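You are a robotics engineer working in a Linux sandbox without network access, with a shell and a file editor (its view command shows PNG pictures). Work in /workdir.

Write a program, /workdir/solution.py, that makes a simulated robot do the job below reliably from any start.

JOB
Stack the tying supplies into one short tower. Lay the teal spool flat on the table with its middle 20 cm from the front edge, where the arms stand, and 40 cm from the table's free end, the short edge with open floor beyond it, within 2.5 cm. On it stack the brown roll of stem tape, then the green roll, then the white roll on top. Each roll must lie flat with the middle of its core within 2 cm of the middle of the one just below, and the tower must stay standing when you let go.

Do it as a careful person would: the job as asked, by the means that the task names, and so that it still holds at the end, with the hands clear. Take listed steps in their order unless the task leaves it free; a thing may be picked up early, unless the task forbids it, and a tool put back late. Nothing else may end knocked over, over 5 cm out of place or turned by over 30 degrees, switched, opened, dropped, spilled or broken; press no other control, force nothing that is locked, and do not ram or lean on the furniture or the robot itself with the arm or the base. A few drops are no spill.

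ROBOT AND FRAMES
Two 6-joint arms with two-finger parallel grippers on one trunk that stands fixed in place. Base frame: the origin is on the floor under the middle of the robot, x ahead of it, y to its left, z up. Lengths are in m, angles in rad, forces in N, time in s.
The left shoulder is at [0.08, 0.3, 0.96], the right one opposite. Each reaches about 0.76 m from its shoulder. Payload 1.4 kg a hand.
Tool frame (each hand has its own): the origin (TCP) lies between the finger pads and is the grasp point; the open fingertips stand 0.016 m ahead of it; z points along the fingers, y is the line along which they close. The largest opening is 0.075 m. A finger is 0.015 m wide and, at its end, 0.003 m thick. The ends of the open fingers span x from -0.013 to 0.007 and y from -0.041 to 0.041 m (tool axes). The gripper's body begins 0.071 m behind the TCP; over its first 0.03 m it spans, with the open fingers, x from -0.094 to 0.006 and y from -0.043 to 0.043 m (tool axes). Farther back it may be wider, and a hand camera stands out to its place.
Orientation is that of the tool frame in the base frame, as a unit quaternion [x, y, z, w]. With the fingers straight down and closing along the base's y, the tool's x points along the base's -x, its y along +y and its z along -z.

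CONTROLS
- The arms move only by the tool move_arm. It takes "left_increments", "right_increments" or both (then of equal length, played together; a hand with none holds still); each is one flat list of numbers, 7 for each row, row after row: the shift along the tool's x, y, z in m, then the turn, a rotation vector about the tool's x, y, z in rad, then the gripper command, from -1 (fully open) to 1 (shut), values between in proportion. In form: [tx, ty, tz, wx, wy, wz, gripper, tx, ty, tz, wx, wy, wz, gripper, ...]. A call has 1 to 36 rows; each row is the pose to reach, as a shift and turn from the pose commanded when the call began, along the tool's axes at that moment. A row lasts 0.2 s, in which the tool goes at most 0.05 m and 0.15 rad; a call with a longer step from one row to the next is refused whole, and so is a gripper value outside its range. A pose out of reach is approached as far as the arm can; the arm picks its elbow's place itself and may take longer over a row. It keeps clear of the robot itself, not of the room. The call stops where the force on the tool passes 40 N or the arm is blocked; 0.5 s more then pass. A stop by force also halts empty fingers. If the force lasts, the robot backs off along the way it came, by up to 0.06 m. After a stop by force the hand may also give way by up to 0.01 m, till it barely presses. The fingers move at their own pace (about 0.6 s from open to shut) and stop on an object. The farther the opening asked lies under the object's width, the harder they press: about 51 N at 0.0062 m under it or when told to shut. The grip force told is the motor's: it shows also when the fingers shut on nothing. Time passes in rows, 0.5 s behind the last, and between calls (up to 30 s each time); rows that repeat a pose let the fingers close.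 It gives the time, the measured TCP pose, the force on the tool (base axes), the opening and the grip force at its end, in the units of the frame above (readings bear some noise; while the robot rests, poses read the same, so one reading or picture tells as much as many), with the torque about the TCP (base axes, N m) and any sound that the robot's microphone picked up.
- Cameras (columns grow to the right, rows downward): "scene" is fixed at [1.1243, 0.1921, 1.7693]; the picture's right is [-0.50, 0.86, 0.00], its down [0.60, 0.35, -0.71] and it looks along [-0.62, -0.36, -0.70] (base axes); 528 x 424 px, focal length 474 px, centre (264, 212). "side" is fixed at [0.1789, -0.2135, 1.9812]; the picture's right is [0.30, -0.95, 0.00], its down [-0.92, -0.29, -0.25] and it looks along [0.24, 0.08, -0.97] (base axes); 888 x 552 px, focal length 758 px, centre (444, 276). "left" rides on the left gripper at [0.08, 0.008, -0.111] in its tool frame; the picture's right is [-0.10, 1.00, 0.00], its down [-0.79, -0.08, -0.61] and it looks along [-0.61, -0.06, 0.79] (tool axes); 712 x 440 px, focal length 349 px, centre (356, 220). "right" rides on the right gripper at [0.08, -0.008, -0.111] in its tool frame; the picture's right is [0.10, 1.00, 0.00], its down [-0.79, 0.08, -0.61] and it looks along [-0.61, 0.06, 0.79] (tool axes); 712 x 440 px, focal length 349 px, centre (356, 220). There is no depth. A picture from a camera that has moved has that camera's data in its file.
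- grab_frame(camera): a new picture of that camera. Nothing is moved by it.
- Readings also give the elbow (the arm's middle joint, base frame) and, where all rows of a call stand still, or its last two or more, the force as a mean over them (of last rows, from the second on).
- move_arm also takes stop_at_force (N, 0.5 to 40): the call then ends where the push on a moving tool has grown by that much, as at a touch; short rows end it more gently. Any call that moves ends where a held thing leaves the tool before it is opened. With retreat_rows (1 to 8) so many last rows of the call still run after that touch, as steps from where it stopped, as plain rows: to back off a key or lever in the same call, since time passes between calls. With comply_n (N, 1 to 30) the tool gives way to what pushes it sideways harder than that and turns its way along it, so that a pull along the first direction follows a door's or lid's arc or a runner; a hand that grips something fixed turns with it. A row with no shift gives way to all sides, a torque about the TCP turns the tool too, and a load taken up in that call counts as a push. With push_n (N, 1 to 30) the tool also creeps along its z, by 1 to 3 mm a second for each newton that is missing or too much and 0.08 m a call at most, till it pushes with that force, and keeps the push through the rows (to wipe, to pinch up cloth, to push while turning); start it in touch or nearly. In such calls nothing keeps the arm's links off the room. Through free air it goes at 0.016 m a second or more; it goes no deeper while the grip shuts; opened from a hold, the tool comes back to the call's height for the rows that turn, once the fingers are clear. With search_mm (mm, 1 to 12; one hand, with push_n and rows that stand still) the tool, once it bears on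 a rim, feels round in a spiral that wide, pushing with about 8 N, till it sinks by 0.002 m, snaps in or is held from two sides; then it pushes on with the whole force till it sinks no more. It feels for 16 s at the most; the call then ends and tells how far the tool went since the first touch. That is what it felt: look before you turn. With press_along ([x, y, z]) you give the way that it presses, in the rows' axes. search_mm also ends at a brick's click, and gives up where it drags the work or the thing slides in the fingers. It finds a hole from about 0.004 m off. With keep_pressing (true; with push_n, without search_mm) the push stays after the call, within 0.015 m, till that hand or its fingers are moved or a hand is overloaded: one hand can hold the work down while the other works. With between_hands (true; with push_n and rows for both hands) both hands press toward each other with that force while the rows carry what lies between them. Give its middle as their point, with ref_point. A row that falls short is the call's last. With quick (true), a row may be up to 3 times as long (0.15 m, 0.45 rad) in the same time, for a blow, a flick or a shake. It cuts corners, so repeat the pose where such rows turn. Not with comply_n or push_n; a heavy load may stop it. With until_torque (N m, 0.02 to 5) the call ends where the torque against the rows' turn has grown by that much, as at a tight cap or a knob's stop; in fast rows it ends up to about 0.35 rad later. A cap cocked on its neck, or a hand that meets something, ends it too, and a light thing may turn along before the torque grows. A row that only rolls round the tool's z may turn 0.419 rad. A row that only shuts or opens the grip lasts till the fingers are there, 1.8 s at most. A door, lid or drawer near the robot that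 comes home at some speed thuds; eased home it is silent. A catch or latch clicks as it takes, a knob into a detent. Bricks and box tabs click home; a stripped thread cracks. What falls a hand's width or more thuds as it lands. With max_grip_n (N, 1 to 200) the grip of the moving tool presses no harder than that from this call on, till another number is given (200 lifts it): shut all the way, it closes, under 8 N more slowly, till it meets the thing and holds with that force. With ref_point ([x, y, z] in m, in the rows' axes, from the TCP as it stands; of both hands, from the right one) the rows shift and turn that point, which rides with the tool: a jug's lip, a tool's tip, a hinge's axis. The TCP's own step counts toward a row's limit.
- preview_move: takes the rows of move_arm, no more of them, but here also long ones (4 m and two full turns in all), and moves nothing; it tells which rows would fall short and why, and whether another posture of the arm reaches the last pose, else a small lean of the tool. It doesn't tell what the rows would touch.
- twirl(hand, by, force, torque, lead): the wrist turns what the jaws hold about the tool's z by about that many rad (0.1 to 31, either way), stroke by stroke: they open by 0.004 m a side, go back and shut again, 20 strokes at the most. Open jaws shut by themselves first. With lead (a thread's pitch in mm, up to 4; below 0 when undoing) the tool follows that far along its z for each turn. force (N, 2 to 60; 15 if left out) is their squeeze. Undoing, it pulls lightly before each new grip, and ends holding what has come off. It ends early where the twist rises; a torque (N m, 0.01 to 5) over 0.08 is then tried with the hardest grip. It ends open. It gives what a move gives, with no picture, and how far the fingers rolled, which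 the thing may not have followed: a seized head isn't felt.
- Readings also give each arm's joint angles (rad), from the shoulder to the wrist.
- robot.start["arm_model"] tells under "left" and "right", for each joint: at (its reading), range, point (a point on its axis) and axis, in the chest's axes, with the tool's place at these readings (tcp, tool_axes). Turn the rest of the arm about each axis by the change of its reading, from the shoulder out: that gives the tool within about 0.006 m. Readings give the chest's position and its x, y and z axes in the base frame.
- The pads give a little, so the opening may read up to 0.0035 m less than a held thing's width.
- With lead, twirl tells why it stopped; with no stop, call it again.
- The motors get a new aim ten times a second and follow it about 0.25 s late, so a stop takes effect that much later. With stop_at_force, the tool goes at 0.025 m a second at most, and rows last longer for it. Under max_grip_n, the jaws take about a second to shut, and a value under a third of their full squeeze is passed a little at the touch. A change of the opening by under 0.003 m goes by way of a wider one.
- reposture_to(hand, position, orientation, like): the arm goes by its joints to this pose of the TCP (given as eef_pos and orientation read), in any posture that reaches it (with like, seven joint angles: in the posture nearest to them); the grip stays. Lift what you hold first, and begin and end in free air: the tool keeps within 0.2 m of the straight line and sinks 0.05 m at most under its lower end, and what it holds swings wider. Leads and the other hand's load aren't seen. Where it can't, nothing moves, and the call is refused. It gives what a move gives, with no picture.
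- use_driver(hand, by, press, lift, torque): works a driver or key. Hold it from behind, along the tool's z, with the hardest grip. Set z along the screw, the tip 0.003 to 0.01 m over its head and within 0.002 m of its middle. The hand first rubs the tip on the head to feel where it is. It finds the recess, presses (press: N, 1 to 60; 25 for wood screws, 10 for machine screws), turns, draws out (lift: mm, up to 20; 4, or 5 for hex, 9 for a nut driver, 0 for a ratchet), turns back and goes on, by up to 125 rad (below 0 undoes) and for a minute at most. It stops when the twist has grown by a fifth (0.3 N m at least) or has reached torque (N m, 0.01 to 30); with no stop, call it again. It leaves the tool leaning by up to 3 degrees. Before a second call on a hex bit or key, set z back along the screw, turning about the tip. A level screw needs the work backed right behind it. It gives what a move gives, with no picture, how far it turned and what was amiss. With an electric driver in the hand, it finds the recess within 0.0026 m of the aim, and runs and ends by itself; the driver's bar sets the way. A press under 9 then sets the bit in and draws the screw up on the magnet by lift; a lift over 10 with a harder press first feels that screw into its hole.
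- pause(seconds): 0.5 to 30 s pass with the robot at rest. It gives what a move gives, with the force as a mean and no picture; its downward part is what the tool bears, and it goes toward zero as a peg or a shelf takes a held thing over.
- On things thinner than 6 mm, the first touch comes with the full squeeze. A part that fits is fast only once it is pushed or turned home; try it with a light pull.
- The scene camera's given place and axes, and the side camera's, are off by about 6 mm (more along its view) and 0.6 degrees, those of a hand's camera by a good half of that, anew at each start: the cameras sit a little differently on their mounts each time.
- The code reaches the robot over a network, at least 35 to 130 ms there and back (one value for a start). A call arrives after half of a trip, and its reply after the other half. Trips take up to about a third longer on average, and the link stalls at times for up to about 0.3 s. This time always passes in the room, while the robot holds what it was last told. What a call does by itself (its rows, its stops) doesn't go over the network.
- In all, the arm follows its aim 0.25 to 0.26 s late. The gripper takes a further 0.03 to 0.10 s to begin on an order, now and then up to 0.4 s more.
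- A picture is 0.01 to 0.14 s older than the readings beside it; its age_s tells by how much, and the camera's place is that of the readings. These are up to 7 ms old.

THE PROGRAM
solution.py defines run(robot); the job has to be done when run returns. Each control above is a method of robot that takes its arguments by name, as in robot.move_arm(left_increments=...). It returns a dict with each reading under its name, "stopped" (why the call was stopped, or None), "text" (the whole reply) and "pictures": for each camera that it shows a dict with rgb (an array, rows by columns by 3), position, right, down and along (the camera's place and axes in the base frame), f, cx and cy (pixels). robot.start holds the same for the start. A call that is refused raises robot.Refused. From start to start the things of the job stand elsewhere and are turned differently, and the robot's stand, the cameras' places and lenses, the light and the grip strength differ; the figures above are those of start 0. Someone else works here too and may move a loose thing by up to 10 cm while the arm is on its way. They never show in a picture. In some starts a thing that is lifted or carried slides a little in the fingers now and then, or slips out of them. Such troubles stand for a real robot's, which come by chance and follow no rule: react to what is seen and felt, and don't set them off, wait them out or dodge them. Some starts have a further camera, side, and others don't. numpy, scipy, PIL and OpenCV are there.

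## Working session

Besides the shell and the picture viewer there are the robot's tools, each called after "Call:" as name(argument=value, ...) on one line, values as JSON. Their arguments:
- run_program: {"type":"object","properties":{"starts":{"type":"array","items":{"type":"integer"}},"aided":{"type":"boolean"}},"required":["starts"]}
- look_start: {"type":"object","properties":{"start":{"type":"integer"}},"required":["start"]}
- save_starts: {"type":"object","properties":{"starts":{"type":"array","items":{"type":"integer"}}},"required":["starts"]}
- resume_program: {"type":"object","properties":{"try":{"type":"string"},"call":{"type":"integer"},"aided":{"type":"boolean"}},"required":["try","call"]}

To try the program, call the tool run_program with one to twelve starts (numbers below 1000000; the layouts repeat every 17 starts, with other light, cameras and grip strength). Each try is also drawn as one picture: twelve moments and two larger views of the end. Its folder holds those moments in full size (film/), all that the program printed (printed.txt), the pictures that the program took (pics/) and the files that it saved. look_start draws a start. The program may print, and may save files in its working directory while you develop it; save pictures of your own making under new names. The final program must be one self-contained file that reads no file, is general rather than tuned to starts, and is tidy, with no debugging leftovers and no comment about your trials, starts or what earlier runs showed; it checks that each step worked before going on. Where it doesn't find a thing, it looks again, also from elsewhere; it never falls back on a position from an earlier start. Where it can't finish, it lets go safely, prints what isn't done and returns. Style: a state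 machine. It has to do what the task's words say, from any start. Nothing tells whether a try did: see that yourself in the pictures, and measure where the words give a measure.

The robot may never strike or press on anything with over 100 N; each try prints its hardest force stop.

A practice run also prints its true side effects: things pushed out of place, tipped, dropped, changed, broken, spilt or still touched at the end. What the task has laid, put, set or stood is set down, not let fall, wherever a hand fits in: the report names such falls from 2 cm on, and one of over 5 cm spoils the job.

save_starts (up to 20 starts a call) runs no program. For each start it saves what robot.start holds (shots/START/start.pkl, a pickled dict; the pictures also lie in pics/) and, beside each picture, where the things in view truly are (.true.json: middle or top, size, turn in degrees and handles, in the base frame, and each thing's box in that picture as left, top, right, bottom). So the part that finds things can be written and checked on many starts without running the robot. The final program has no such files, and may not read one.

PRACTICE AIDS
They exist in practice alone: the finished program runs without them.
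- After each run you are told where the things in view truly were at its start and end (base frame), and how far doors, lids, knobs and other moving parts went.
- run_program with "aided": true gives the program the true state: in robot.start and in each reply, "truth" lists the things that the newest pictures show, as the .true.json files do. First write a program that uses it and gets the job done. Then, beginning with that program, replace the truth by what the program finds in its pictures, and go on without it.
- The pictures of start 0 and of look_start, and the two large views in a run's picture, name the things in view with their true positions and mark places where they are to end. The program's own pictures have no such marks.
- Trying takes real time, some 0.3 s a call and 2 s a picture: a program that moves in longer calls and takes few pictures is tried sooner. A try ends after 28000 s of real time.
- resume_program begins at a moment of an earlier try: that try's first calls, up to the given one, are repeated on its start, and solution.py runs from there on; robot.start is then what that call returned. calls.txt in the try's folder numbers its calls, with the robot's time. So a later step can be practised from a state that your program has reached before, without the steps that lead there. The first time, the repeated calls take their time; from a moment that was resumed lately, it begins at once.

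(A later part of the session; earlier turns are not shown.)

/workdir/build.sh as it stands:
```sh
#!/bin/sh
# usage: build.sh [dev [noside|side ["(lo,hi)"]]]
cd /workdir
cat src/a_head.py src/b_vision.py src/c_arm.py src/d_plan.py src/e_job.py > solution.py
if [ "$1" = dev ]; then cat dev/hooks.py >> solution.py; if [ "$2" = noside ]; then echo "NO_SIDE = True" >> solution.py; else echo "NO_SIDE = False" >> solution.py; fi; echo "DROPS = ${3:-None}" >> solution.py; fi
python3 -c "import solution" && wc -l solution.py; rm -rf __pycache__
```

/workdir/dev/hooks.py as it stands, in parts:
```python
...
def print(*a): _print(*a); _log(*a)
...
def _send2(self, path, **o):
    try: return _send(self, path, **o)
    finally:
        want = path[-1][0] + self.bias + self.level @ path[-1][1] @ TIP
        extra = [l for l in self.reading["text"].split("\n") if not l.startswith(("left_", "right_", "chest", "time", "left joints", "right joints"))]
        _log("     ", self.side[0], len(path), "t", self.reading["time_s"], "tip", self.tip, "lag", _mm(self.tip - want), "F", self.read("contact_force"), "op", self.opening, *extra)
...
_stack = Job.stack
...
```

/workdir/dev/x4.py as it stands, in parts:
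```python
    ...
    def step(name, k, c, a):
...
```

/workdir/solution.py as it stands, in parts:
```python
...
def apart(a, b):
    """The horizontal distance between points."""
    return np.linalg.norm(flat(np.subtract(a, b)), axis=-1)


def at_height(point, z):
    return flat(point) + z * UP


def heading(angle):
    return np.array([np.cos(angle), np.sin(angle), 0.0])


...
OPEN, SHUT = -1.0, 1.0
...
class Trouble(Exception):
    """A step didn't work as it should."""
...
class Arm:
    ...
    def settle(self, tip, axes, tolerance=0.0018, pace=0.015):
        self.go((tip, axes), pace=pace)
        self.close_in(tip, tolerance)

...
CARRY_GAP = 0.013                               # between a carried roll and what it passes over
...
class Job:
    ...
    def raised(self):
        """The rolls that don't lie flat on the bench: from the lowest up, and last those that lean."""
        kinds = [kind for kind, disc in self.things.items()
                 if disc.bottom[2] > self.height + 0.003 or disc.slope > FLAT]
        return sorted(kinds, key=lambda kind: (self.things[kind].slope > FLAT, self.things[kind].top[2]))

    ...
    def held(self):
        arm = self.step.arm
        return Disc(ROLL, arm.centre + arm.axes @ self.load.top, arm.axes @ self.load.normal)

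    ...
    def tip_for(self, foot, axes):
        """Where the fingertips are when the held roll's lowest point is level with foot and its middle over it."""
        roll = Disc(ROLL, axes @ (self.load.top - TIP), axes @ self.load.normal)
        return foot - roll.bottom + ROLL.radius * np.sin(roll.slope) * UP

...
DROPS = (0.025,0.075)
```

```bash
cd /workdir && sed -n 330,640p src/e_job.py; cat dev/hooks.py
```

```text
        arm.sink(top[2] - 0.01)
        arm.nudge(-0.01 * facing(axes))

        points = np.vstack([ndimage.uniform_filter1d(route, 3, axis=0, mode="nearest")[1:-1], route[-1]])
        for leg in np.array_split(points, len(points) // 6 + 1):
            level = max(self.things[kind].top[2] - PRESS, self.height)
            arm.go(*[(at_height(point, level), arm.axes_towards(point + 0.017 * UP, SLIDING_LEAN)) for point in leg],
                   pace=0.012)
            self.check_slid_disc()
        for _ in range(4):
            if apart(self.things[kind].top, route[-1]) > 0.003:
                arm.nudge(flat(route[-1] - self.things[kind].top))
                self.check_slid_disc()
        self.slides[kind] += 1
        self.withdraw(at_height(arm.tip, level))
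        return State.SURVEY

    def withdraw(self, hole):
        """Draw the fingertips out of a hole. Where the disc stays on them, set it down and draw out more steeply."""
        arm = self.step.arm
        for axes in (arm.axes, *2 * [arm.axes_towards(hole + 0.02 * UP, LEAST_LEAN)]):
            arm.go((hole, axes), (hole + 0.045 * UP - 0.005 * facing(axes), axes), pace=0.008)
            arm.set_grip(OPEN)
            if arm.opening > 2 * ROLL.radius:
                return
            arm.set_grip(SHUT)
            hole = at_height(hole, self.height + 0.003)
        raise Trouble(f"the {NAMES[self.step.kind]} stays on the fingertips")

    def check_slid_disc(self):
        """See that the fingertips are still in the disc's hole, and where the disc has got to."""
        kind, arm = self.step.kind, self.step.arm
        last, view = self.things[kind], arm.look()
        on_bench = Disc(last.shape, at_height(arm.tip, self.height + last.shape.height), UP)
        disc = (self.find_again(view, replace(last, top=at_height(arm.tip, last.top[2])))
                or self.find_again(view, on_bench))
        if disc is None or apart(disc.top, arm.tip) > disc.shape.core_radii[0] + 0.005:
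            self.misses[kind] += 1
            raise Trouble(f"the {NAMES[kind]} didn't follow the fingertips")
        self.things[kind] = self.seated(disc)

    # ------------------------------------------------------------ PICK, STACK and SET_ASIDE

    def pick(self):
        kind, arm, axes = self.step.kind, self.step.arm, self.step.axes
        if not self.sight(axes):
            return State.DECIDE
        roll = self.things[kind]
        tip = grip_point(roll, yaw_of(axes), self.bench)
        arm.settle(tip - 0.016 * facing(axes) + 0.02 * UP, axes, tolerance=0.003)
        self.track()
        beside = tip + 0.007 * UP
        arm.nudge(beside - arm.tip, pace=0.008)
        for _ in range(3):
            arm.close_in(beside, tolerance=0.0022)
            self.track()
            if apart(arm.tip, tip) < 0.0028:
                break
        arm.sink(tip[2])
        if apart(arm.tip, tip) > 0.007 or arm.tip[2] > tip[2] + 0.004:
            raise Trouble(f"the fingers didn't get round the {NAMES[kind]}")
        arm.set_grip(SHUT)
        if not -0.006 < arm.opening - 2 * ROLL.radius < 0.003:
            raise Trouble(f"the fingers didn't close on the {NAMES[kind]}")
        self.note_load(roll)
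        return self.step.then

    def stack(self):
        """Set the held roll on the one below, a little towards the spool's axis to keep the tower upright."""
        kind, arm = self.step.kind, self.step.arm
        below = self.things[("spool", *STACK_ORDER)[STACK_ORDER.index(kind)]]
        spool = replace(self.things["spool"], covered=True)
        foot = below.top + 0.4 * flat(spool.top - below.top)
        self.carry(foot)
        for _ in range(3):
            view = arm.look()
            seen = self.check_load(view) and find_near_disc(view.without([self.held()], 0.002), "spool", spool,
                                                            0.04, self.height)
            if seen and abs(seen.top[2] - spool.top[2]) < 0.012 and seen.slope < np.radians(5):
                self.misses["spool"] = 0
                arm.correct(seen, spool)
                self.set_down(foot)
                return State.INSPECT
            arm.nudge(0.006 * UP)
        raise self.missed("spool")

    def set_aside(self):
        foot = self.resting_place(self.step.kind)
        self.carry(foot)
        self.check_load(self.step.arm.look())
        self.set_down(foot)
        return State.SURVEY

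    def carry(self, foot):
        """Carry the held roll to just short of foot: low, and up only where the tower is near."""
        kind, arm = self.step.kind, self.step.arm
        spool, start = self.things["spool"], self.held().bottom
        tall = [disc for disc in self.others(kind) if disc.top[2] > spool.top[2] + 0.003]
        low = max(spool.top[2] + CARRY_GAP, start[2] + 0.008)
        high = max([low] + [disc.top[2] + CARRY_GAP for disc in tall])
        arm.settle(self.tip_for(at_height(start, low), arm.axes), arm.axes, tolerance=0.004)

        axes, start_axes = self.levelling_axes(foot), arm.axes
        end = foot - max(0.03, stand_off(spool, high, axes)) * facing(axes)
        for share in np.linspace(0, 1, 41):
            gate, gate_axes = start + share * (end - start), turn(share * swing(start_axes, axes)) @ start_axes
            camera = gate + gate_axes @ (HAND_CAMERA - TIP)
            if any(apart_from_line(disc.top, gate, camera) < 0.11 for disc in (*tall, spool)):
                break
        arm.go((self.tip_for(at_height(gate, low), gate_axes), gate_axes), pace=0.025)
        self.check_load(arm.look())
        arm.settle(self.tip_for(at_height(gate, high), gate_axes), gate_axes, tolerance=0.003)
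        axes = self.levelling_axes(foot)
        arm.settle(self.tip_for(at_height(end, high), axes), axes, tolerance=0.005, pace=0.02)

    def levelling_axes(self, foot):
        """The hand's axes at foot that hold the roll as level as the arm's reach allows."""
        lean = np.arctan2(-self.load.normal[0], -self.load.normal[2])
        return self.step.arm.axes_towards(foot + 0.006 * UP, np.clip(lean, LEAST_LEAN, LOWEST_LEAN))

    def tip_for(self, foot, axes):
        """Where the fingertips are when the held roll's lowest point is level with foot and its middle over it."""
        roll = Disc(ROLL, axes @ (self.load.top - TIP), axes @ self.load.normal)
        return foot - roll.bottom + ROLL.radius * np.sin(roll.slope) * UP

    def check_load(self, view):
        """Take on how the roll sits in the fingers now. Returns whether the view shows that."""
        if not self.loaded():
            raise Trouble(f"the {NAMES[self.step.kind]} has slipped out")
        roll = self.find_again(view, self.held())
        if roll:
            self.note_load(roll)
        return roll is not None

    def set_down(self, foot):
        """Lower the held roll straight onto foot, let go and rise."""
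        kind, arm = self.step.kind, self.step.arm
        axes = self.levelling_axes(foot)
        tip = self.tip_for(foot, axes)
        arm.settle(tip + 0.011 * UP, axes, tolerance=0.0022)
        arm.sink(tip[2] - 0.0005, lead=0.011)
        self.things[kind] = Disc(ROLL, at_height(self.held().top, foot[2] + ROLL.height), UP)
        self.load = None
        arm.set_grip(OPEN)
        arm.go((arm.tip + 0.03 * UP - 0.01 * facing(axes), axes), pace=0.01)

    # ------------------------------------------------------------ INSPECT

    def inspect(self):
        self.read_tower(self.step.arm)
        return State.SURVEY

    def read_tower(self, arm):
        """Measure from near how the rolls lie on the spool, from the top down; forget what isn't there."""
        view, leaning = self.view_tower(arm)
        view, raised, known = view.without(leaning.values(), 0.002), self.raised(), self.things
        self.things = leaning | {kind: disc for kind, disc in known.items() if kind not in raised}
        for level, kind in reversed(list(enumerate(STACK_ORDER, 1))):
            if kind in self.things:
                continue
            guess = known.get(kind, Disc(ROLL, known["spool"].top + level * ROLL.height * UP, UP))
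            if any(apart(disc.top, guess.top) < 0.07 and disc.summit > guess.top[2] + 0.006
                   for disc in self.things.values()):
                roll = replace(follow_covered_disc(view, kind, guess, self.height) or guess, covered=False)
            else:
                lower = (find_near_disc(view, kind, Disc(ROLL, at_height(guess.top, height), UP), 0.09, self.height)
                         for height in np.arange(guess.top[2], self.height + 0.01, -ROLL.height))
                roll = next((disc for disc in lower if disc and disc.quality > FAIRLY_SEEN), None)
            if roll:
                self.things[kind] = self.seated(roll)
                view = view.without([roll], 0.001)
        self.misses.update({kind: 0 for kind in ("spool", *self.raised())})

    def view_tower(self, arm):
        """A near view lined up with the spool, and a roll that leans there; from other sides where that hides it."""
        spool = replace(self.things["spool"], covered=True)
        summit = self.summit() if len(self.things) == len(SHAPES) else self.height + 2 * ROLL.radius
        best_view, best_quality, leaning = None, 0.0, {}
        for arm, turned in ((arm, 0), (self.other_arm(arm), 0), (arm, 40), (arm, -40)):
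            self.hover(arm, spool, arm.bearing(spool.top) + np.radians(turned), summit)
            view = arm.look()
            seen = find_near_disc(view, "spool", spool, 0.06, self.height)
            if seen and seen.quality > best_quality:
                view.line_up(seen, spool)
                best_view, best_quality = view, seen.quality
            leaning = leaning or find_leaning_roll(view, spool)
            if best_quality > CLEARLY_SEEN:
                break
        if best_view is None:
            raise self.missed("spool")
        return best_view, leaning

    # ------------------------------------------------------------ moving and looking with the hands

    def nearest_arm(self, point):
        return min(self.arms, key=lambda arm: apart(arm.pivot, point))

    def other_arm(self, arm):
        return next(other for other in self.arms if other is not arm)

    def rise(self, arm):
        climb = self.height + TRAVEL_HEIGHT - arm.tip[2]
        if climb > 0.02:
            first = min(climb, 0.03)
            back = heading(arm.bearing(arm.tip)) * (1.0 if apart(arm.tip, arm.pivot) > 0.4 else 0.2)
            arm.go((arm.tip + first * (UP - 0.3 * back), arm.axes), (arm.tip + climb * (UP - 0.6 * back), arm.axes),
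                   pace=0.025)

    def park(self, *arms):
        for arm in arms:
            yaw = arm.outward * np.radians(40)
            tip = at_height(arm.pivot + 0.27 * heading(yaw), self.height + TRAVEL_HEIGHT + 0.015)
            if np.linalg.norm(arm.tip - tip) > 0.06:
                self.rise(arm)
                arm.go((tip, hand_axes(yaw, np.radians(30))), pace=0.045)

    def hover(self, arm, disc, yaw, summit=0.0):
        """Bring the hand to where its camera has a good look at a disc; after a setback, to another height."""
        height = max(disc.top[2] + 0.012, self.summit(), summit) + 0.035 + 0.01 * (self.setbacks % 3)
        for back in np.arange(0.04, 0.2, 0.005):
            tip = at_height(disc.top - back * heading(yaw), height)
            axes = hand_axes(yaw, min(arm.least_lean(tip, yaw), LOWEST_LEAN))
            if arm.reaches(tip, axes) and back > stand_off(disc, height, axes):
                break
        self.park(self.other_arm(arm))
        if apart(arm.tip, tip) > 0.1:
            self.rise(arm)
            arm.go((at_height(tip - 0.04 * heading(yaw), max(self.height + TRAVEL_HEIGHT, height)), axes), pace=0.045)
        arm.go((tip, axes), pace=0.025)

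    def sight(self, axes):
        """Hover by the step's thing and line the arm up with it. Returns False if it lies otherwise than thought."""
        kind, arm = self.step.kind, self.step.arm
        known = self.things[kind]
        self.hover(arm, known, yaw_of(axes))
        seen = find_near_disc(arm.look(), kind, known, 0.055, self.height)
        if seen is None or (apart(seen.top, known.top) > 0.03 and not self.misses[kind]):
            raise self.missed(kind)
        self.misses[kind] = 0
        tilt, lift = angle_between(seen.normal, known.normal), abs(seen.top[2] - known.top[2])
        if (tilt > FLAT or lift > 0.009) if arm.corrected else tilt > 1.6 * FLAT:
            lying = self.seated(seen)
            if abs(lying.top[2] - known.top[2]) > 0.002 or lying.slope > FLAT:
                self.things[kind] = lying
                return False
        arm.correct(seen, known)
        if not self.other_arm(arm).corrected:
            self.other_arm(arm).bias = flat(arm.bias)
        return True

    def track(self):
        """Line the arm up with the step's thing once more, from closer."""
        kind, arm = self.step.kind, self.step.arm
        seen = follow_disc(arm.look(), self.things[kind])
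        if seen is None:
            raise self.missed(kind)
        arm.correct(seen, self.things[kind])

    def find_again(self, view, expected):
        return follow_disc(view, expected) or find_near_disc(view, self.step.kind, expected, 0.03, self.height)

    # ------------------------------------------------------------ RECOVER and the end

    def recover(self):
        """Set down a roll that is still held; else get the hands open and up."""
        if self.loaded():
            return State.SET_ASIDE
        if self.load:
            self.things.pop(self.step.kind, None)
            self.load = None
        for arm in self.arms:
            if arm.holds:
                arm.set_grip(OPEN)
            self.rise(arm)
            if arm.grip == SHUT:
                arm.set_grip(OPEN)
        return State.SURVEY

    def let_go(self):
        """Lower whatever is still held until it rests, and get the hands clear."""
        try:
            if self.loaded():
                bottom = self.held().bottom
                under = [disc.top[2] for disc in self.others(self.step.kind)
                         if apart(disc.top, bottom) < disc.shape.radius + ROLL.radius]
                self.set_down(at_height(bottom, max([self.height] + under)))
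            self.recover()
            self.park(*self.arms)
        except (Trouble, self.robot.Refused) as trouble:
            print(f"Couldn't get the hands clear: {trouble}")

    def report(self):
        known = self.bench is not None and "spool" in self.things
        tower = self.tower(CORE_LIMIT) if known else []
        undone = [f"the {NAMES[kind]} isn't stacked" for kind in STACK_ORDER if kind not in tower]
        if not known or apart(self.things["spool"].top, self.bench.spot) > SPOT_LIMIT:
            undone.insert(0, "the spool isn't on its spot")
        print(f"Not done: {'; '.join(undone)}." if undone else "Done: the tower stands on its spot.")


def run(robot):
    Job(robot).run()


# ================================================================ development hooks
import pickle as _pickle, time as _time
np.set_printoptions(precision=4, suppress=True, linewidth=200)
_LOG, _CALLS, _PICS = [], [], []
_print = print
def _log(*a): _LOG.append(" ".join(str(x) for x in a))
def print(*a): _print(*a); _log(*a)
def _mm(v): return (np.asarray(v) * 1e3).round(1)
def _wrap_state(name):
    f = getattr(Job, name)
    def g(self):
        _log("==", name, self.step and (self.step.kind, self.step.arm.side), "t", max(a.reading["time_s"] for a in self.arms))
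        r = f(self)
        if name in ("survey", "inspect"):
            _log("   things", {k: (d.top.round(4).tolist(), round(float(np.degrees(d.slope)), 1)) for k, d in self.things.items()}, "spot", self.bench and self.bench.spot)
        if name == "decide" and self.step and self.step.route is not None and r is State.SLIDE:
            _log("   route", self.step.kind, self.step.route[::max(1, len(self.step.route) // 6), :2].round(3).tolist(), self.step.route[-1])
        if name == "decide" and r is State.PICK:
            a = self.step.axes; _log("   grip yaw off %.0f lean %.0f" % (np.degrees(np.arctan2(facing(a)[1], facing(a)[0]) - self.step.arm.bearing(self.things[self.step.kind].top)), np.degrees(angle_between(a[:, 2], -UP))))
        return r
    setattr(Job, name, g)
for _n in "survey decide slide pick stack set_aside inspect recover".split(): _wrap_state(_n)
_send = Arm.send
def _send2(self, path, **o):
    try: return _send(self, path, **o)
    finally:
        want = path[-1][0] + self.bias + self.level @ path[-1][1] @ TIP
        extra = [l for l in self.reading["text"].split("\n") if not l.startswith(("left_", "right_", "chest", "time", "left joints", "right joints"))]
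        _log("     ", self.side[0], len(path), "t", self.reading["time_s"], "tip", self.tip, "lag", _mm(self.tip - want), "F", self.read("contact_force"), "op", self.opening, *extra)
Arm.send = _send2
_view_init = View.__init__
def _view_init2(self, picture):
    _view_init(self, picture); self.number = len(_PICS); _PICS.append({k: v for k, v in picture.items()})
View.__init__ = _view_init2
def _wrap_fit(name, pos):
    f = globals()[name]
    def g(view, *a):
        r = f(view, *a); d = a[pos]
        _CALLS.append((name, view.number, view.origin.copy(), view.axes.copy(), np.packbits(view.open), [(vars(x) | {"shape": x.shape == ROLL}) if isinstance(x, Disc) else x for x in a], r and (vars(r) | {"shape": r.shape == ROLL})))
        _log("    *", len(_CALLS) - 1, name, "pic", view.number, a[0] if pos else "", "None" if r is None else "d %s slope %.1f q %.2f" % (_mm(r.top - d.top), np.degrees(angle_between(r.normal, d.normal)), r.quality))
        return r
    globals()[name] = g
_wrap_fit("find_near_disc", 1); _wrap_fit("follow_disc", 0); _wrap_fit("follow_covered_disc", 1)
_way = Job.way_to_spot
def _way2(self, view):
    r = _way(self, view); _log("   way", view.number, np.array(r)); return r
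Job.way_to_spot = _way2
def _verdict(job):
    r = job.robot.grab_frame(camera="scene"); T = r.get("truth")
    if T: _log("truth", [(t["name"], t.get("centre", t.get("top"))) for t in T if t["name"] in ("trim spool", "stem tape", "bouquet table")])
def run(robot):
    job = Job(robot)
    if NO_SIDE: job.cameras = ["scene"]
    try: job.run(); _verdict(job)
    finally:
        _log("bias", [(_mm(a.bias), a.camera_error is not None and _mm(a.camera_error)) for a in job.arms])
        open("log.txt", "w").write("\n".join(_LOG) + "\n")
        _pickle.dump((_PICS, _CALLS), open("dump.pkl", "wb"))

# ---- injected drops
_JOB, _PENDING, _STATE = [None], {}, [None]
_stack = Job.stack
def _stack2(self):
    _JOB[0], _STATE[0] = self, "stack"
    if DROPS and not _PENDING:
        rng = np.random.default_rng(int(np.asarray(self.robot.start["pictures"]["scene"]["rgb"], np.int64).sum()))
        _PENDING.update({k: rng.uniform(*DROPS) for k in STACK_ORDER})
    try: return _stack(self)
    finally: _STATE[0] = None
Job.stack = _stack2
def _send3(self, path, **o):
    job = _JOB[0]
    if DROPS and _STATE[0] and job.load and _PENDING.get(job.step.kind):
        far = _PENDING[job.step.kind]
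        full = [(self.aim, self.aim_axes)] + list(path)
        ds = [apart(a + self.bias + self.level @ x @ job.load.top, job.things["spool"].top) for a, x in full]
        hit = next((i for i, d in enumerate(ds) if d < far and i), None)
        if hit is not None and job.held().bottom[2] > job.height + 0.015:
            _PENDING[job.step.kind] = None
            s = np.clip((ds[hit - 1] - far) / max(ds[hit - 1] - ds[hit], 1e-6), 0, 1)
            end = (full[hit - 1][0] + s * (full[hit][0] - full[hit - 1][0]), full[hit][1])
            _send2(self, full[1:hit] + [end])
            print("INJECT", job.step.kind, "at %.0f mm" % (1e3 * apart(job.held().top, job.things["spool"].top)))
            self.grip = OPEN; _send2(self, [end] * 2)
            self.reading = dict(self.reading); self.reading[self.side + "_opening"] = 0.04; self.grip = SHUT
            raise Trouble("injected drop")
    return _send2(self, path, **o)
Arm.send = _send3
```

Call:
run_program(starts=[248,249,250,251,252,253], aided=true)

```text
start 248: the program ran to its end; ended at 453 s after 345 calls; force stops 0; side effects: none; picture: runs/021_start248/film.png
truly, at the start (base frame, m): trim spool middle [0.47, 0.148, 0.91], turned -90.0 degrees; bouquet table top [0.63, 0.0, 0.9], turned -90.0 degrees; stem tape middle [0.429, -0.085, 0.906], turned -68.0 degrees; stem tape middle [0.523, -0.048, 0.906], turned 177.0 degrees; stem tape middle [0.52, -0.162, 0.906], turned -90.0 degrees; aspidistra leaf middle [0.487, -0.367, 0.909], turned -85.0 degrees; leaf shine spray middle [0.69, -0.252, 1.012], turned 110.0 degrees; leaf shine spray trigger middle [0.7, -0.281, 1.08], turned to -0.0 degrees (shut 0.0, open 20.0)
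truly, at the end (base frame, m): trim spool middle [0.565, 0.059, 0.91], turned -96.0 degrees; bouquet table top [0.63, 0.0, 0.9], turned -90.0 degrees; stem tape middle [0.565, 0.058, 0.926], turned -27.0 degrees; stem tape middle [0.568, 0.058, 0.939], turned 174.0 degrees; stem tape middle [0.571, 0.058, 0.952], turned -74.0 degrees; aspidistra leaf middle [0.487, -0.367, 0.909], turned -85.0 degrees
truly, parts that move: leaf shine spray trigger turns from 0 (shut) to 20 (open) degrees: -0 at the start, -0 to -0 on the way, -0 at the end
INJECT brown at 47 mm
Setback in STACK: injected drop
INJECT green at 64 mm
Setback in STACK: injected drop
INJECT white at 55 mm
Setback in STACK: injected drop
Done: the tower stands on its spot.

start 249: the program ran to its end; ended at 424 s after 351 calls; force stops 0; side effects: none; picture: runs/021_start249/film.png
truly, at the start (base frame, m): trim spool middle [0.376, 0.158, 0.91], turned -93.0 degrees; bouquet table top [0.58, -0.05, 0.9], turned -90.0 degrees; stem tape middle [0.37, -0.064, 0.906], turned -26.0 degrees; stem tape middle [0.406, 0.05, 0.906], turned 97.0 degrees; stem tape middle [0.47, -0.103, 0.906], turned -90.0 degrees; aspidistra leaf middle [0.437, -0.308, 0.909], turned -85.0 degrees
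truly, at the end (base frame, m): trim spool middle [0.505, 0.002, 0.91], turned -105.0 degrees; bouquet table top [0.58, -0.05, 0.9], turned -90.0 degrees; stem tape middle [0.506, 0.002, 0.926], turned -16.0 degrees; stem tape middle [0.51, -0.005, 0.939], turned 89.0 degrees; stem tape middle [0.512, -0.004, 0.952], turned -73.0 degrees; aspidistra leaf middle [0.437, -0.308, 0.909], turned -85.0 degrees; leaf shine spray trigger middle [0.65, -0.222, 1.08], turned to -0.0 degrees (shut 0.0, open 20.0)
truly, parts that move: leaf shine spray trigger turns from 0 (shut) to 20 (open) degrees: -0 at the start, -0 to -0 on the way, -0 at the end
INJECT brown at 58 mm
Setback in STACK: injected drop
INJECT green at 70 mm
Setback in STACK: injected drop
INJECT white at 39 mm
Setback in STACK: injected drop
Done: the tower stands on its spot.

start 250: the program ran to its end; ended at 433 s after 344 calls; force stops 0; side effects: none; picture: runs/021_start250/film.png
truly, at the start (base frame, m): trim spool middle [0.47, 0.159, 0.91], turned -90.0 degrees; bouquet table top [0.63, 0.0, 0.9], turned -90.0 degrees; stem tape middle [0.425, -0.08, 0.906], turned 31.0 degrees; stem tape middle [0.446, 0.035, 0.906], turned -45.0 degrees; stem tape middle [0.547, -0.094, 0.906], turned 160.0 degrees; aspidistra leaf middle [0.487, -0.356, 0.909], turned -85.0 degrees; leaf shine spray middle [0.69, -0.241, 1.012], turned 110.0 degrees; leaf shine spray trigger middle [0.7, -0.27, 1.08], turned to -0.0 degrees (shut 0.0, open 20.0)
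truly, at the end (base frame, m): trim spool middle [0.562, 0.054, 0.91], turned -97.0 degrees; bouquet table top [0.63, 0.0, 0.9], turned -90.0 degrees; stem tape middle [0.564, 0.052, 0.926], turned 23.0 degrees; stem tape middle [0.565, 0.05, 0.939], turned -59.0 degrees; stem tape middle [0.566, 0.048, 0.952], turned 155.0 degrees; aspidistra leaf middle [0.487, -0.356, 0.909], turned -85.0 degrees
truly, parts that move: leaf shine spray trigger turns from 0 (shut) to 20 (open) degrees: -0 at the start, -0 to -0 on the way, -0 at the end
INJECT brown at 71 mm
Setback in STACK: injected drop
Setback in STACK: the spool isn't where it was
INJECT green at 35 mm
Setback in STACK: injected drop
INJECT white at 54 mm
Setback in STACK: injected drop
Done: the tower stands on its spot.

start 251: the program ran to its end; ended at 420 s after 314 calls; force stops 0; side effects: none; picture: runs/021_start251/film.png
truly, at the start (base frame, m): trim spool middle [0.452, 0.221, 0.91], turned -90.0 degrees; bouquet table top [0.63, 0.0, 0.9], turned -90.0 degrees; stem tape middle [0.438, -0.009, 0.906], turned -179.0 degrees; stem tape middle [0.432, 0.11, 0.906], turned -145.0 degrees; stem tape middle [0.479, -0.09, 0.906], turned -90.0 degrees; aspidistra leaf middle [0.446, -0.295, 0.909], turned -85.0 degrees; leaf shine spray middle [0.649, -0.18, 1.012], turned 110.0 degrees; leaf shine spray trigger middle [0.659, -0.209, 1.08], turned to -0.0 degrees (shut 0.0, open 20.0)
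truly, at the end (base frame, m): trim spool middle [0.556, 0.052, 0.91], turned -106.0 degrees; bouquet table top [0.63, 0.0, 0.9], turned -90.0 degrees; stem tape middle [0.559, 0.051, 0.926], turned -148.0 degrees; stem tape middle [0.561, 0.051, 0.939], turned -145.0 degrees; stem tape middle [0.561, 0.051, 0.952], turned -57.0 degrees; aspidistra leaf middle [0.446, -0.295, 0.909], turned -85.0 degrees; leaf shine spray trigger middle [0.659, -0.209, 1.08], turned to -0.0 degrees (shut 0.0, open 20.0)
truly, parts that move: leaf shine spray trigger turns from 0 (shut) to 20 (open) degrees: -0 at the start, -0 to -0 on the way, -0 at the end
Setback in SLIDE: the spool isn't where it was
INJECT brown at 73 mm
Setback in STACK: injected drop
INJECT green at 28 mm
Setback in STACK: injected drop
INJECT white at 50 mm
Setback in STACK: injected drop
Done: the tower stands on its spot.

start 252: the program ran to its end; ended at 527 s after 421 calls; force stops 0; side effects: none; picture: runs/021_start252/film.png
truly, at the start (base frame, m): trim spool middle [0.42, 0.21, 0.91], turned -90.0 degrees; bouquet table top [0.58, -0.05, 0.9], turned -90.0 degrees; stem tape middle [0.39, -0.03, 0.906], turned -90.0 degrees; stem tape middle [0.398, 0.064, 0.906], turned -93.0 degrees; stem tape middle [0.47, -0.1, 0.906], turned -90.0 degrees; aspidistra leaf middle [0.437, -0.305, 0.909], turned -85.0 degrees
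truly, at the end (base frame, m): trim spool middle [0.514, 0.005, 0.91], turned -107.0 degrees; bouquet table top [0.58, -0.05, 0.9], turned -90.0 degrees; stem tape middle [0.513, 0.007, 0.926], turned -112.0 degrees; stem tape middle [0.516, 0.008, 0.939], turned -93.0 degrees; stem tape middle [0.518, 0.01, 0.952], turned -88.0 degrees; aspidistra leaf middle [0.437, -0.305, 0.909], turned -85.0 degrees
truly, parts that move: leaf shine spray trigger turns from 0 (shut) to 20 (open) degrees: -0 at the start, -0 to -0 on the way, -0 at the end
INJECT brown at 31 mm
Setback in STACK: injected drop
INJECT green at 45 mm
Setback in STACK: injected drop
INJECT white at 49 mm
Setback in STACK: injected drop
Done: the tower stands on its spot.

start 253: the program ran to its end; ended at 404 s after 300 calls; force stops 0; side effects: none; picture: runs/021_start253/film.png
truly, at the start (base frame, m): trim spool middle [0.484, 0.131, 0.91], turned 175.0 degrees; bouquet table top [0.63, -0.1, 0.9], turned -90.0 degrees; stem tape middle [0.431, -0.114, 0.906], turned -73.0 degrees; stem tape middle [0.427, -0.01, 0.906], turned 136.0 degrees; stem tape middle [0.52, -0.156, 0.906], turned -90.0 degrees; aspidistra leaf middle [0.487, -0.361, 0.909], turned -85.0 degrees; leaf shine spray middle [0.69, -0.246, 1.012], turned 110.0 degrees; leaf shine spray trigger middle [0.7, -0.275, 1.08], turned to -0.0 degrees (shut 0.0, open 20.0)
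truly, at the end (base frame, m): trim spool middle [0.557, -0.047, 0.91], turned 165.0 degrees; bouquet table top [0.63, -0.1, 0.9], turned -90.0 degrees; stem tape middle [0.558, -0.046, 0.926], turned -68.0 degrees; stem tape middle [0.562, -0.046, 0.939], turned 125.0 degrees; stem tape middle [0.563, -0.046, 0.952], turned -102.0 degrees; aspidistra leaf middle [0.487, -0.361, 0.909], turned -85.0 degrees
truly, parts that move: leaf shine spray trigger turns from 0 (shut) to 20 (open) degrees: -0 at the start, -0 to -0 on the way, -0 at the end
INJECT brown at 38 mm
Setback in STACK: injected drop
INJECT green at 25 mm
Setback in STACK: injected drop
INJECT white at 71 mm
Setback in STACK: injected drop
Done: the tower stands on its spot.
```

```bash
cd /workdir && cp -r src src_v3 && cat >> dev/hooks.py <<'EOF'

# ---- injected drops onto loose rolls (DROPS = "loose")
_LOOSE_DONE = set()
_stack_drops = Job.stack
def _stack3(self):
    if DROPS != "loose":
        return _stack_drops(self)
    kind, arm = self.step.kind, self.step.arm
    loose = [d for k, d in self.things.items() if k not in (kind, "spool") and k not in self.raised()]
    if kind in _LOOSE_DONE or not loose:
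        return _stack(self)
    _LOOSE_DONE.add(kind)
    rng = np.random.default_rng(int(np.asarray(self.robot.start["pictures"]["scene"]["rgb"], np.int64).sum()) + len(_LOOSE_DONE))
    start = self.held().bottom
    target = min(loose, key=lambda d: apart(d.top, start))
    low = self.things["spool"].top[2] + CARRY_GAP
    arm.settle(self.tip_for(at_height(start, low), arm.axes), arm.axes, tolerance=0.004)
    off = rng.uniform(0.015, 0.058)
    foot = at_height(target.top + off * heading(rng.uniform(0, 2 * np.pi)), low)
    arm.settle(self.tip_for(foot, arm.axes), arm.axes, tolerance=0.004)
    print("INJECT", kind, "on loose at %.0f mm" % (1e3 * apart(self.held().top, target.top)))
    arm.grip = OPEN; _send2(arm, [(arm.aim, arm.aim_axes)] * 2)
    arm.reading = dict(arm.reading); arm.reading[arm.side + "_opening"] = 0.04; arm.grip = SHUT
    raise Trouble("injected drop")
Job.stack = _stack3
EOF
./build.sh dev side '"loose"' && tail -3 solution.py
```

```text
1587 solution.py
Job.stack = _stack3
NO_SIDE = False
DROPS = "loose"
```

Call:
run_program(starts=[255,256,257,258,259,260], aided=true)

```text
start 255: the program ran to its end; ended at 355 s after 294 calls; force stops 0; side effects: none; picture: runs/022_start255/film.png
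truly, at the start (base frame, m): trim spool middle [0.467, 0.115, 0.91], turned -16.0 degrees; bouquet table top [0.63, -0.1, 0.9], turned -90.0 degrees; stem tape middle [0.417, -0.154, 0.906], turned 16.0 degrees; stem tape middle [0.408, -0.019, 0.906], turned 93.0 degrees; stem tape middle [0.513, -0.162, 0.906], turned 95.0 degrees; aspidistra leaf middle [0.449, -0.395, 0.909], turned -85.0 degrees; leaf shine spray middle [0.652, -0.28, 1.012], turned 110.0 degrees; leaf shine spray trigger middle [0.662, -0.309, 1.08], turned to -0.0 degrees (shut 0.0, open 20.0)
truly, at the end (base frame, m): trim spool middle [0.561, -0.043, 0.91], turned -27.0 degrees; bouquet table top [0.63, -0.1, 0.9], turned -90.0 degrees; stem tape middle [0.562, -0.042, 0.926], turned 16.0 degrees; stem tape middle [0.563, -0.043, 0.939], turned 122.0 degrees; stem tape middle [0.565, -0.04, 0.952], turned 106.0 degrees; aspidistra leaf middle [0.448, -0.395, 0.909], turned -85.0 degrees; leaf shine spray trigger middle [0.662, -0.309, 1.08], turned to -0.0 degrees (shut 0.0, open 20.0); leaf shine spray middle [0.652, -0.28, 1.012], turned 110.0 degrees
truly, parts that move: leaf shine spray trigger turns from 0 (shut) to 20 (open) degrees: -0 at the start, -0 to -0 on the way, -0 at the end
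INJECT brown on loose at 50 mm
Setback in STACK: injected drop
Setback in STACK: the spool isn't where it was
INJECT green on loose at 34 mm
Setback in STACK: injected drop
Done: the tower stands on its spot.

start 256: the program ran to its end; ended at 328 s after 267 calls; force stops 0; side effects: none; picture: runs/022_start256/film.png
truly, at the start (base frame, m): trim spool middle [0.47, 0.157, 0.91], turned -90.0 degrees; bouquet table top [0.63, -0.1, 0.9], turned -90.0 degrees; stem tape middle [0.414, -0.04, 0.906], turned -144.0 degrees; stem tape middle [0.528, 0.048, 0.906], turned 95.0 degrees; stem tape middle [0.52, -0.153, 0.906], turned -90.0 degrees; aspidistra leaf middle [0.487, -0.358, 0.909], turned -85.0 degrees; leaf shine spray middle [0.69, -0.243, 1.012], turned 110.0 degrees; leaf shine spray trigger middle [0.7, -0.272, 1.08], turned to -0.0 degrees (shut 0.0, open 20.0)
truly, at the end (base frame, m): trim spool middle [0.558, -0.048, 0.91], turned -111.0 degrees; bouquet table top [0.63, -0.1, 0.9], turned -90.0 degrees; stem tape middle [0.559, -0.047, 0.926], turned -163.0 degrees; stem tape middle [0.562, -0.042, 0.939], turned 92.0 degrees; stem tape middle [0.563, -0.046, 0.952], turned -81.0 degrees; aspidistra leaf middle [0.487, -0.358, 0.909], turned -85.0 degrees
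truly, parts that move: leaf shine spray trigger turns from 0 (shut) to 20 (open) degrees: -0 at the start, -0 to -0 on the way, -0 at the end
Setback in SLIDE: the spool isn't where it was
INJECT brown on loose at 35 mm
Setback in STACK: injected drop
INJECT green on loose at 45 mm
Setback in STACK: injected drop
Done: the tower stands on its spot.

start 257: the program ran to its end; ended at 354 s after 292 calls; force stops 0; side effects: none; picture: runs/022_start257/film.png
truly, at the start (base frame, m): trim spool middle [0.55, 0.134, 0.91], turned 100.0 degrees; bouquet table top [0.63, 0.0, 0.9], turned -90.0 degrees; stem tape middle [0.422, -0.068, 0.906], turned -24.0 degrees; stem tape middle [0.43, 0.034, 0.906], turned -145.0 degrees; stem tape middle [0.618, -0.075, 0.906], turned -109.0 degrees; aspidistra leaf middle [0.487, -0.344, 0.909], turned -85.0 degrees; leaf shine spray middle [0.69, -0.229, 1.012], turned 110.0 degrees
truly, at the end (base frame, m): trim spool middle [0.56, 0.053, 0.91], turned 98.0 degrees; bouquet table top [0.63, 0.0, 0.9], turned -90.0 degrees; stem tape middle [0.559, 0.051, 0.926], turned -22.0 degrees; stem tape middle [0.562, 0.052, 0.939], turned -130.0 degrees; stem tape middle [0.566, 0.052, 0.952], turned -96.0 degrees; aspidistra leaf middle [0.487, -0.344, 0.909], turned -85.0 degrees
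truly, parts that move: leaf shine spray trigger turns from 0 (shut) to 20 (open) degrees: -0 at the start, -0 to -0 on the way, -0 at the end
INJECT brown on loose at 16 mm
Setback in STACK: injected drop
Setback in STACK: the spool isn't where it was
INJECT green on loose at 23 mm
Setback in STACK: injected drop
Setback in STACK: the spool isn't where it was
Done: the tower stands on its spot.

start 258: the program ran to its end; ended at 279 s after 220 calls; force stops 0; side effects: none; picture: runs/022_start258/film.png
truly, at the start (base frame, m): trim spool middle [0.47, 0.207, 0.91], turned -90.0 degrees; bouquet table top [0.63, -0.05, 0.9], turned -90.0 degrees; stem tape middle [0.437, -0.01, 0.906], turned 72.0 degrees; stem tape middle [0.458, 0.085, 0.906], turned 174.0 degrees; stem tape middle [0.52, -0.103, 0.906], turned -90.0 degrees; aspidistra leaf middle [0.487, -0.308, 0.909], turned -85.0 degrees; leaf shine spray middle [0.69, -0.193, 1.012], turned 110.0 degrees; leaf shine spray trigger middle [0.7, -0.222, 1.08], turned to -0.0 degrees (shut 0.0, open 20.0)
truly, at the end (base frame, m): trim spool middle [0.562, 0.003, 0.91], turned -110.0 degrees; bouquet table top [0.63, -0.05, 0.9], turned -90.0 degrees; stem tape middle [0.561, 0.001, 0.926], turned 70.0 degrees; stem tape middle [0.562, 0.001, 0.939], turned 170.0 degrees; stem tape middle [0.565, 0.003, 0.952], turned -82.0 degrees; aspidistra leaf middle [0.487, -0.308, 0.909], turned -85.0 degrees
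truly, parts that move: leaf shine spray trigger turns from 0 (shut) to 20 (open) degrees: -0 at the start, -0 to -0 on the way, -0 at the end
INJECT brown on loose at 19 mm
Setback in STACK: injected drop
INJECT green on loose at 37 mm
Setback in STACK: injected drop
Done: the tower stands on its spot.

start 259: the program ran to its end; ended at 316 s after 250 calls; force stops 0; side effects: none; picture: runs/022_start259/film.png
truly, at the start (base frame, m): trim spool middle [0.449, 0.249, 0.91], turned 89.0 degrees; bouquet table top [0.63, 0.0, 0.9], turned -90.0 degrees; stem tape middle [0.428, 0.01, 0.906], turned 115.0 degrees; stem tape middle [0.417, 0.118, 0.906], turned 47.0 degrees; stem tape middle [0.52, -0.047, 0.906], turned -90.0 degrees; aspidistra leaf middle [0.487, -0.252, 0.909], turned -85.0 degrees; leaf shine spray middle [0.69, -0.137, 1.012], turned 110.0 degrees
truly, at the end (base frame, m): trim spool middle [0.56, 0.051, 0.91], turned 67.0 degrees; bouquet table top [0.63, 0.0, 0.9], turned -90.0 degrees; stem tape middle [0.56, 0.049, 0.926], turned 137.0 degrees; stem tape middle [0.562, 0.047, 0.939], turned 58.0 degrees; stem tape middle [0.564, 0.047, 0.952], turned -84.0 degrees; aspidistra leaf middle [0.487, -0.252, 0.909], turned -85.0 degrees
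truly, parts that move: leaf shine spray trigger turns from 0 (shut) to 20 (open) degrees: -0 at the start, -0 to -0 on the way, -0 at the end
INJECT brown on loose at 44 mm
Setback in STACK: injected drop
INJECT green on loose at 47 mm
Setback in STACK: injected drop
Done: the tower stands on its spot.

start 260: the program ran to its end; ended at 273 s after 224 calls; force stops 0; side effects: none; picture: runs/022_start260/film.png
truly, at the start (base frame, m): trim spool middle [0.462, 0.096, 0.91], turned -89.0 degrees; bouquet table top [0.63, -0.1, 0.9], turned -90.0 degrees; stem tape middle [0.396, -0.12, 0.906], turned -90.0 degrees; stem tape middle [0.451, -0.017, 0.906], turned 171.0 degrees; stem tape middle [0.529, -0.153, 0.906], turned -3.0 degrees; aspidistra leaf middle [0.443, -0.395, 0.909], turned -85.0 degrees; leaf shine spray middle [0.646, -0.28, 1.012], turned 110.0 degrees
truly, at the end (base frame, m): trim spool middle [0.566, -0.043, 0.91], turned -98.0 degrees; bouquet table top [0.63, -0.1, 0.9], turned -90.0 degrees; stem tape middle [0.567, -0.041, 0.926], turned -68.0 degrees; stem tape middle [0.565, -0.042, 0.939], turned 178.0 degrees; stem tape middle [0.571, -0.039, 0.952], turned 6.0 degrees; aspidistra leaf middle [0.443, -0.395, 0.909], turned -85.0 degrees; leaf shine spray middle [0.646, -0.28, 1.012], turned 110.0 degrees
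truly, parts that move: leaf shine spray trigger turns from 0 (shut) to 20 (open) degrees: -0 at the start, -0 to -0 on the way, -0 at the end
Setback in SLIDE: the spool isn't where it was
INJECT brown on loose at 22 mm
Setback in STACK: injected drop
INJECT green on loose at 48 mm
Setback in STACK: injected drop
Done: the tower stands on its spot.
```

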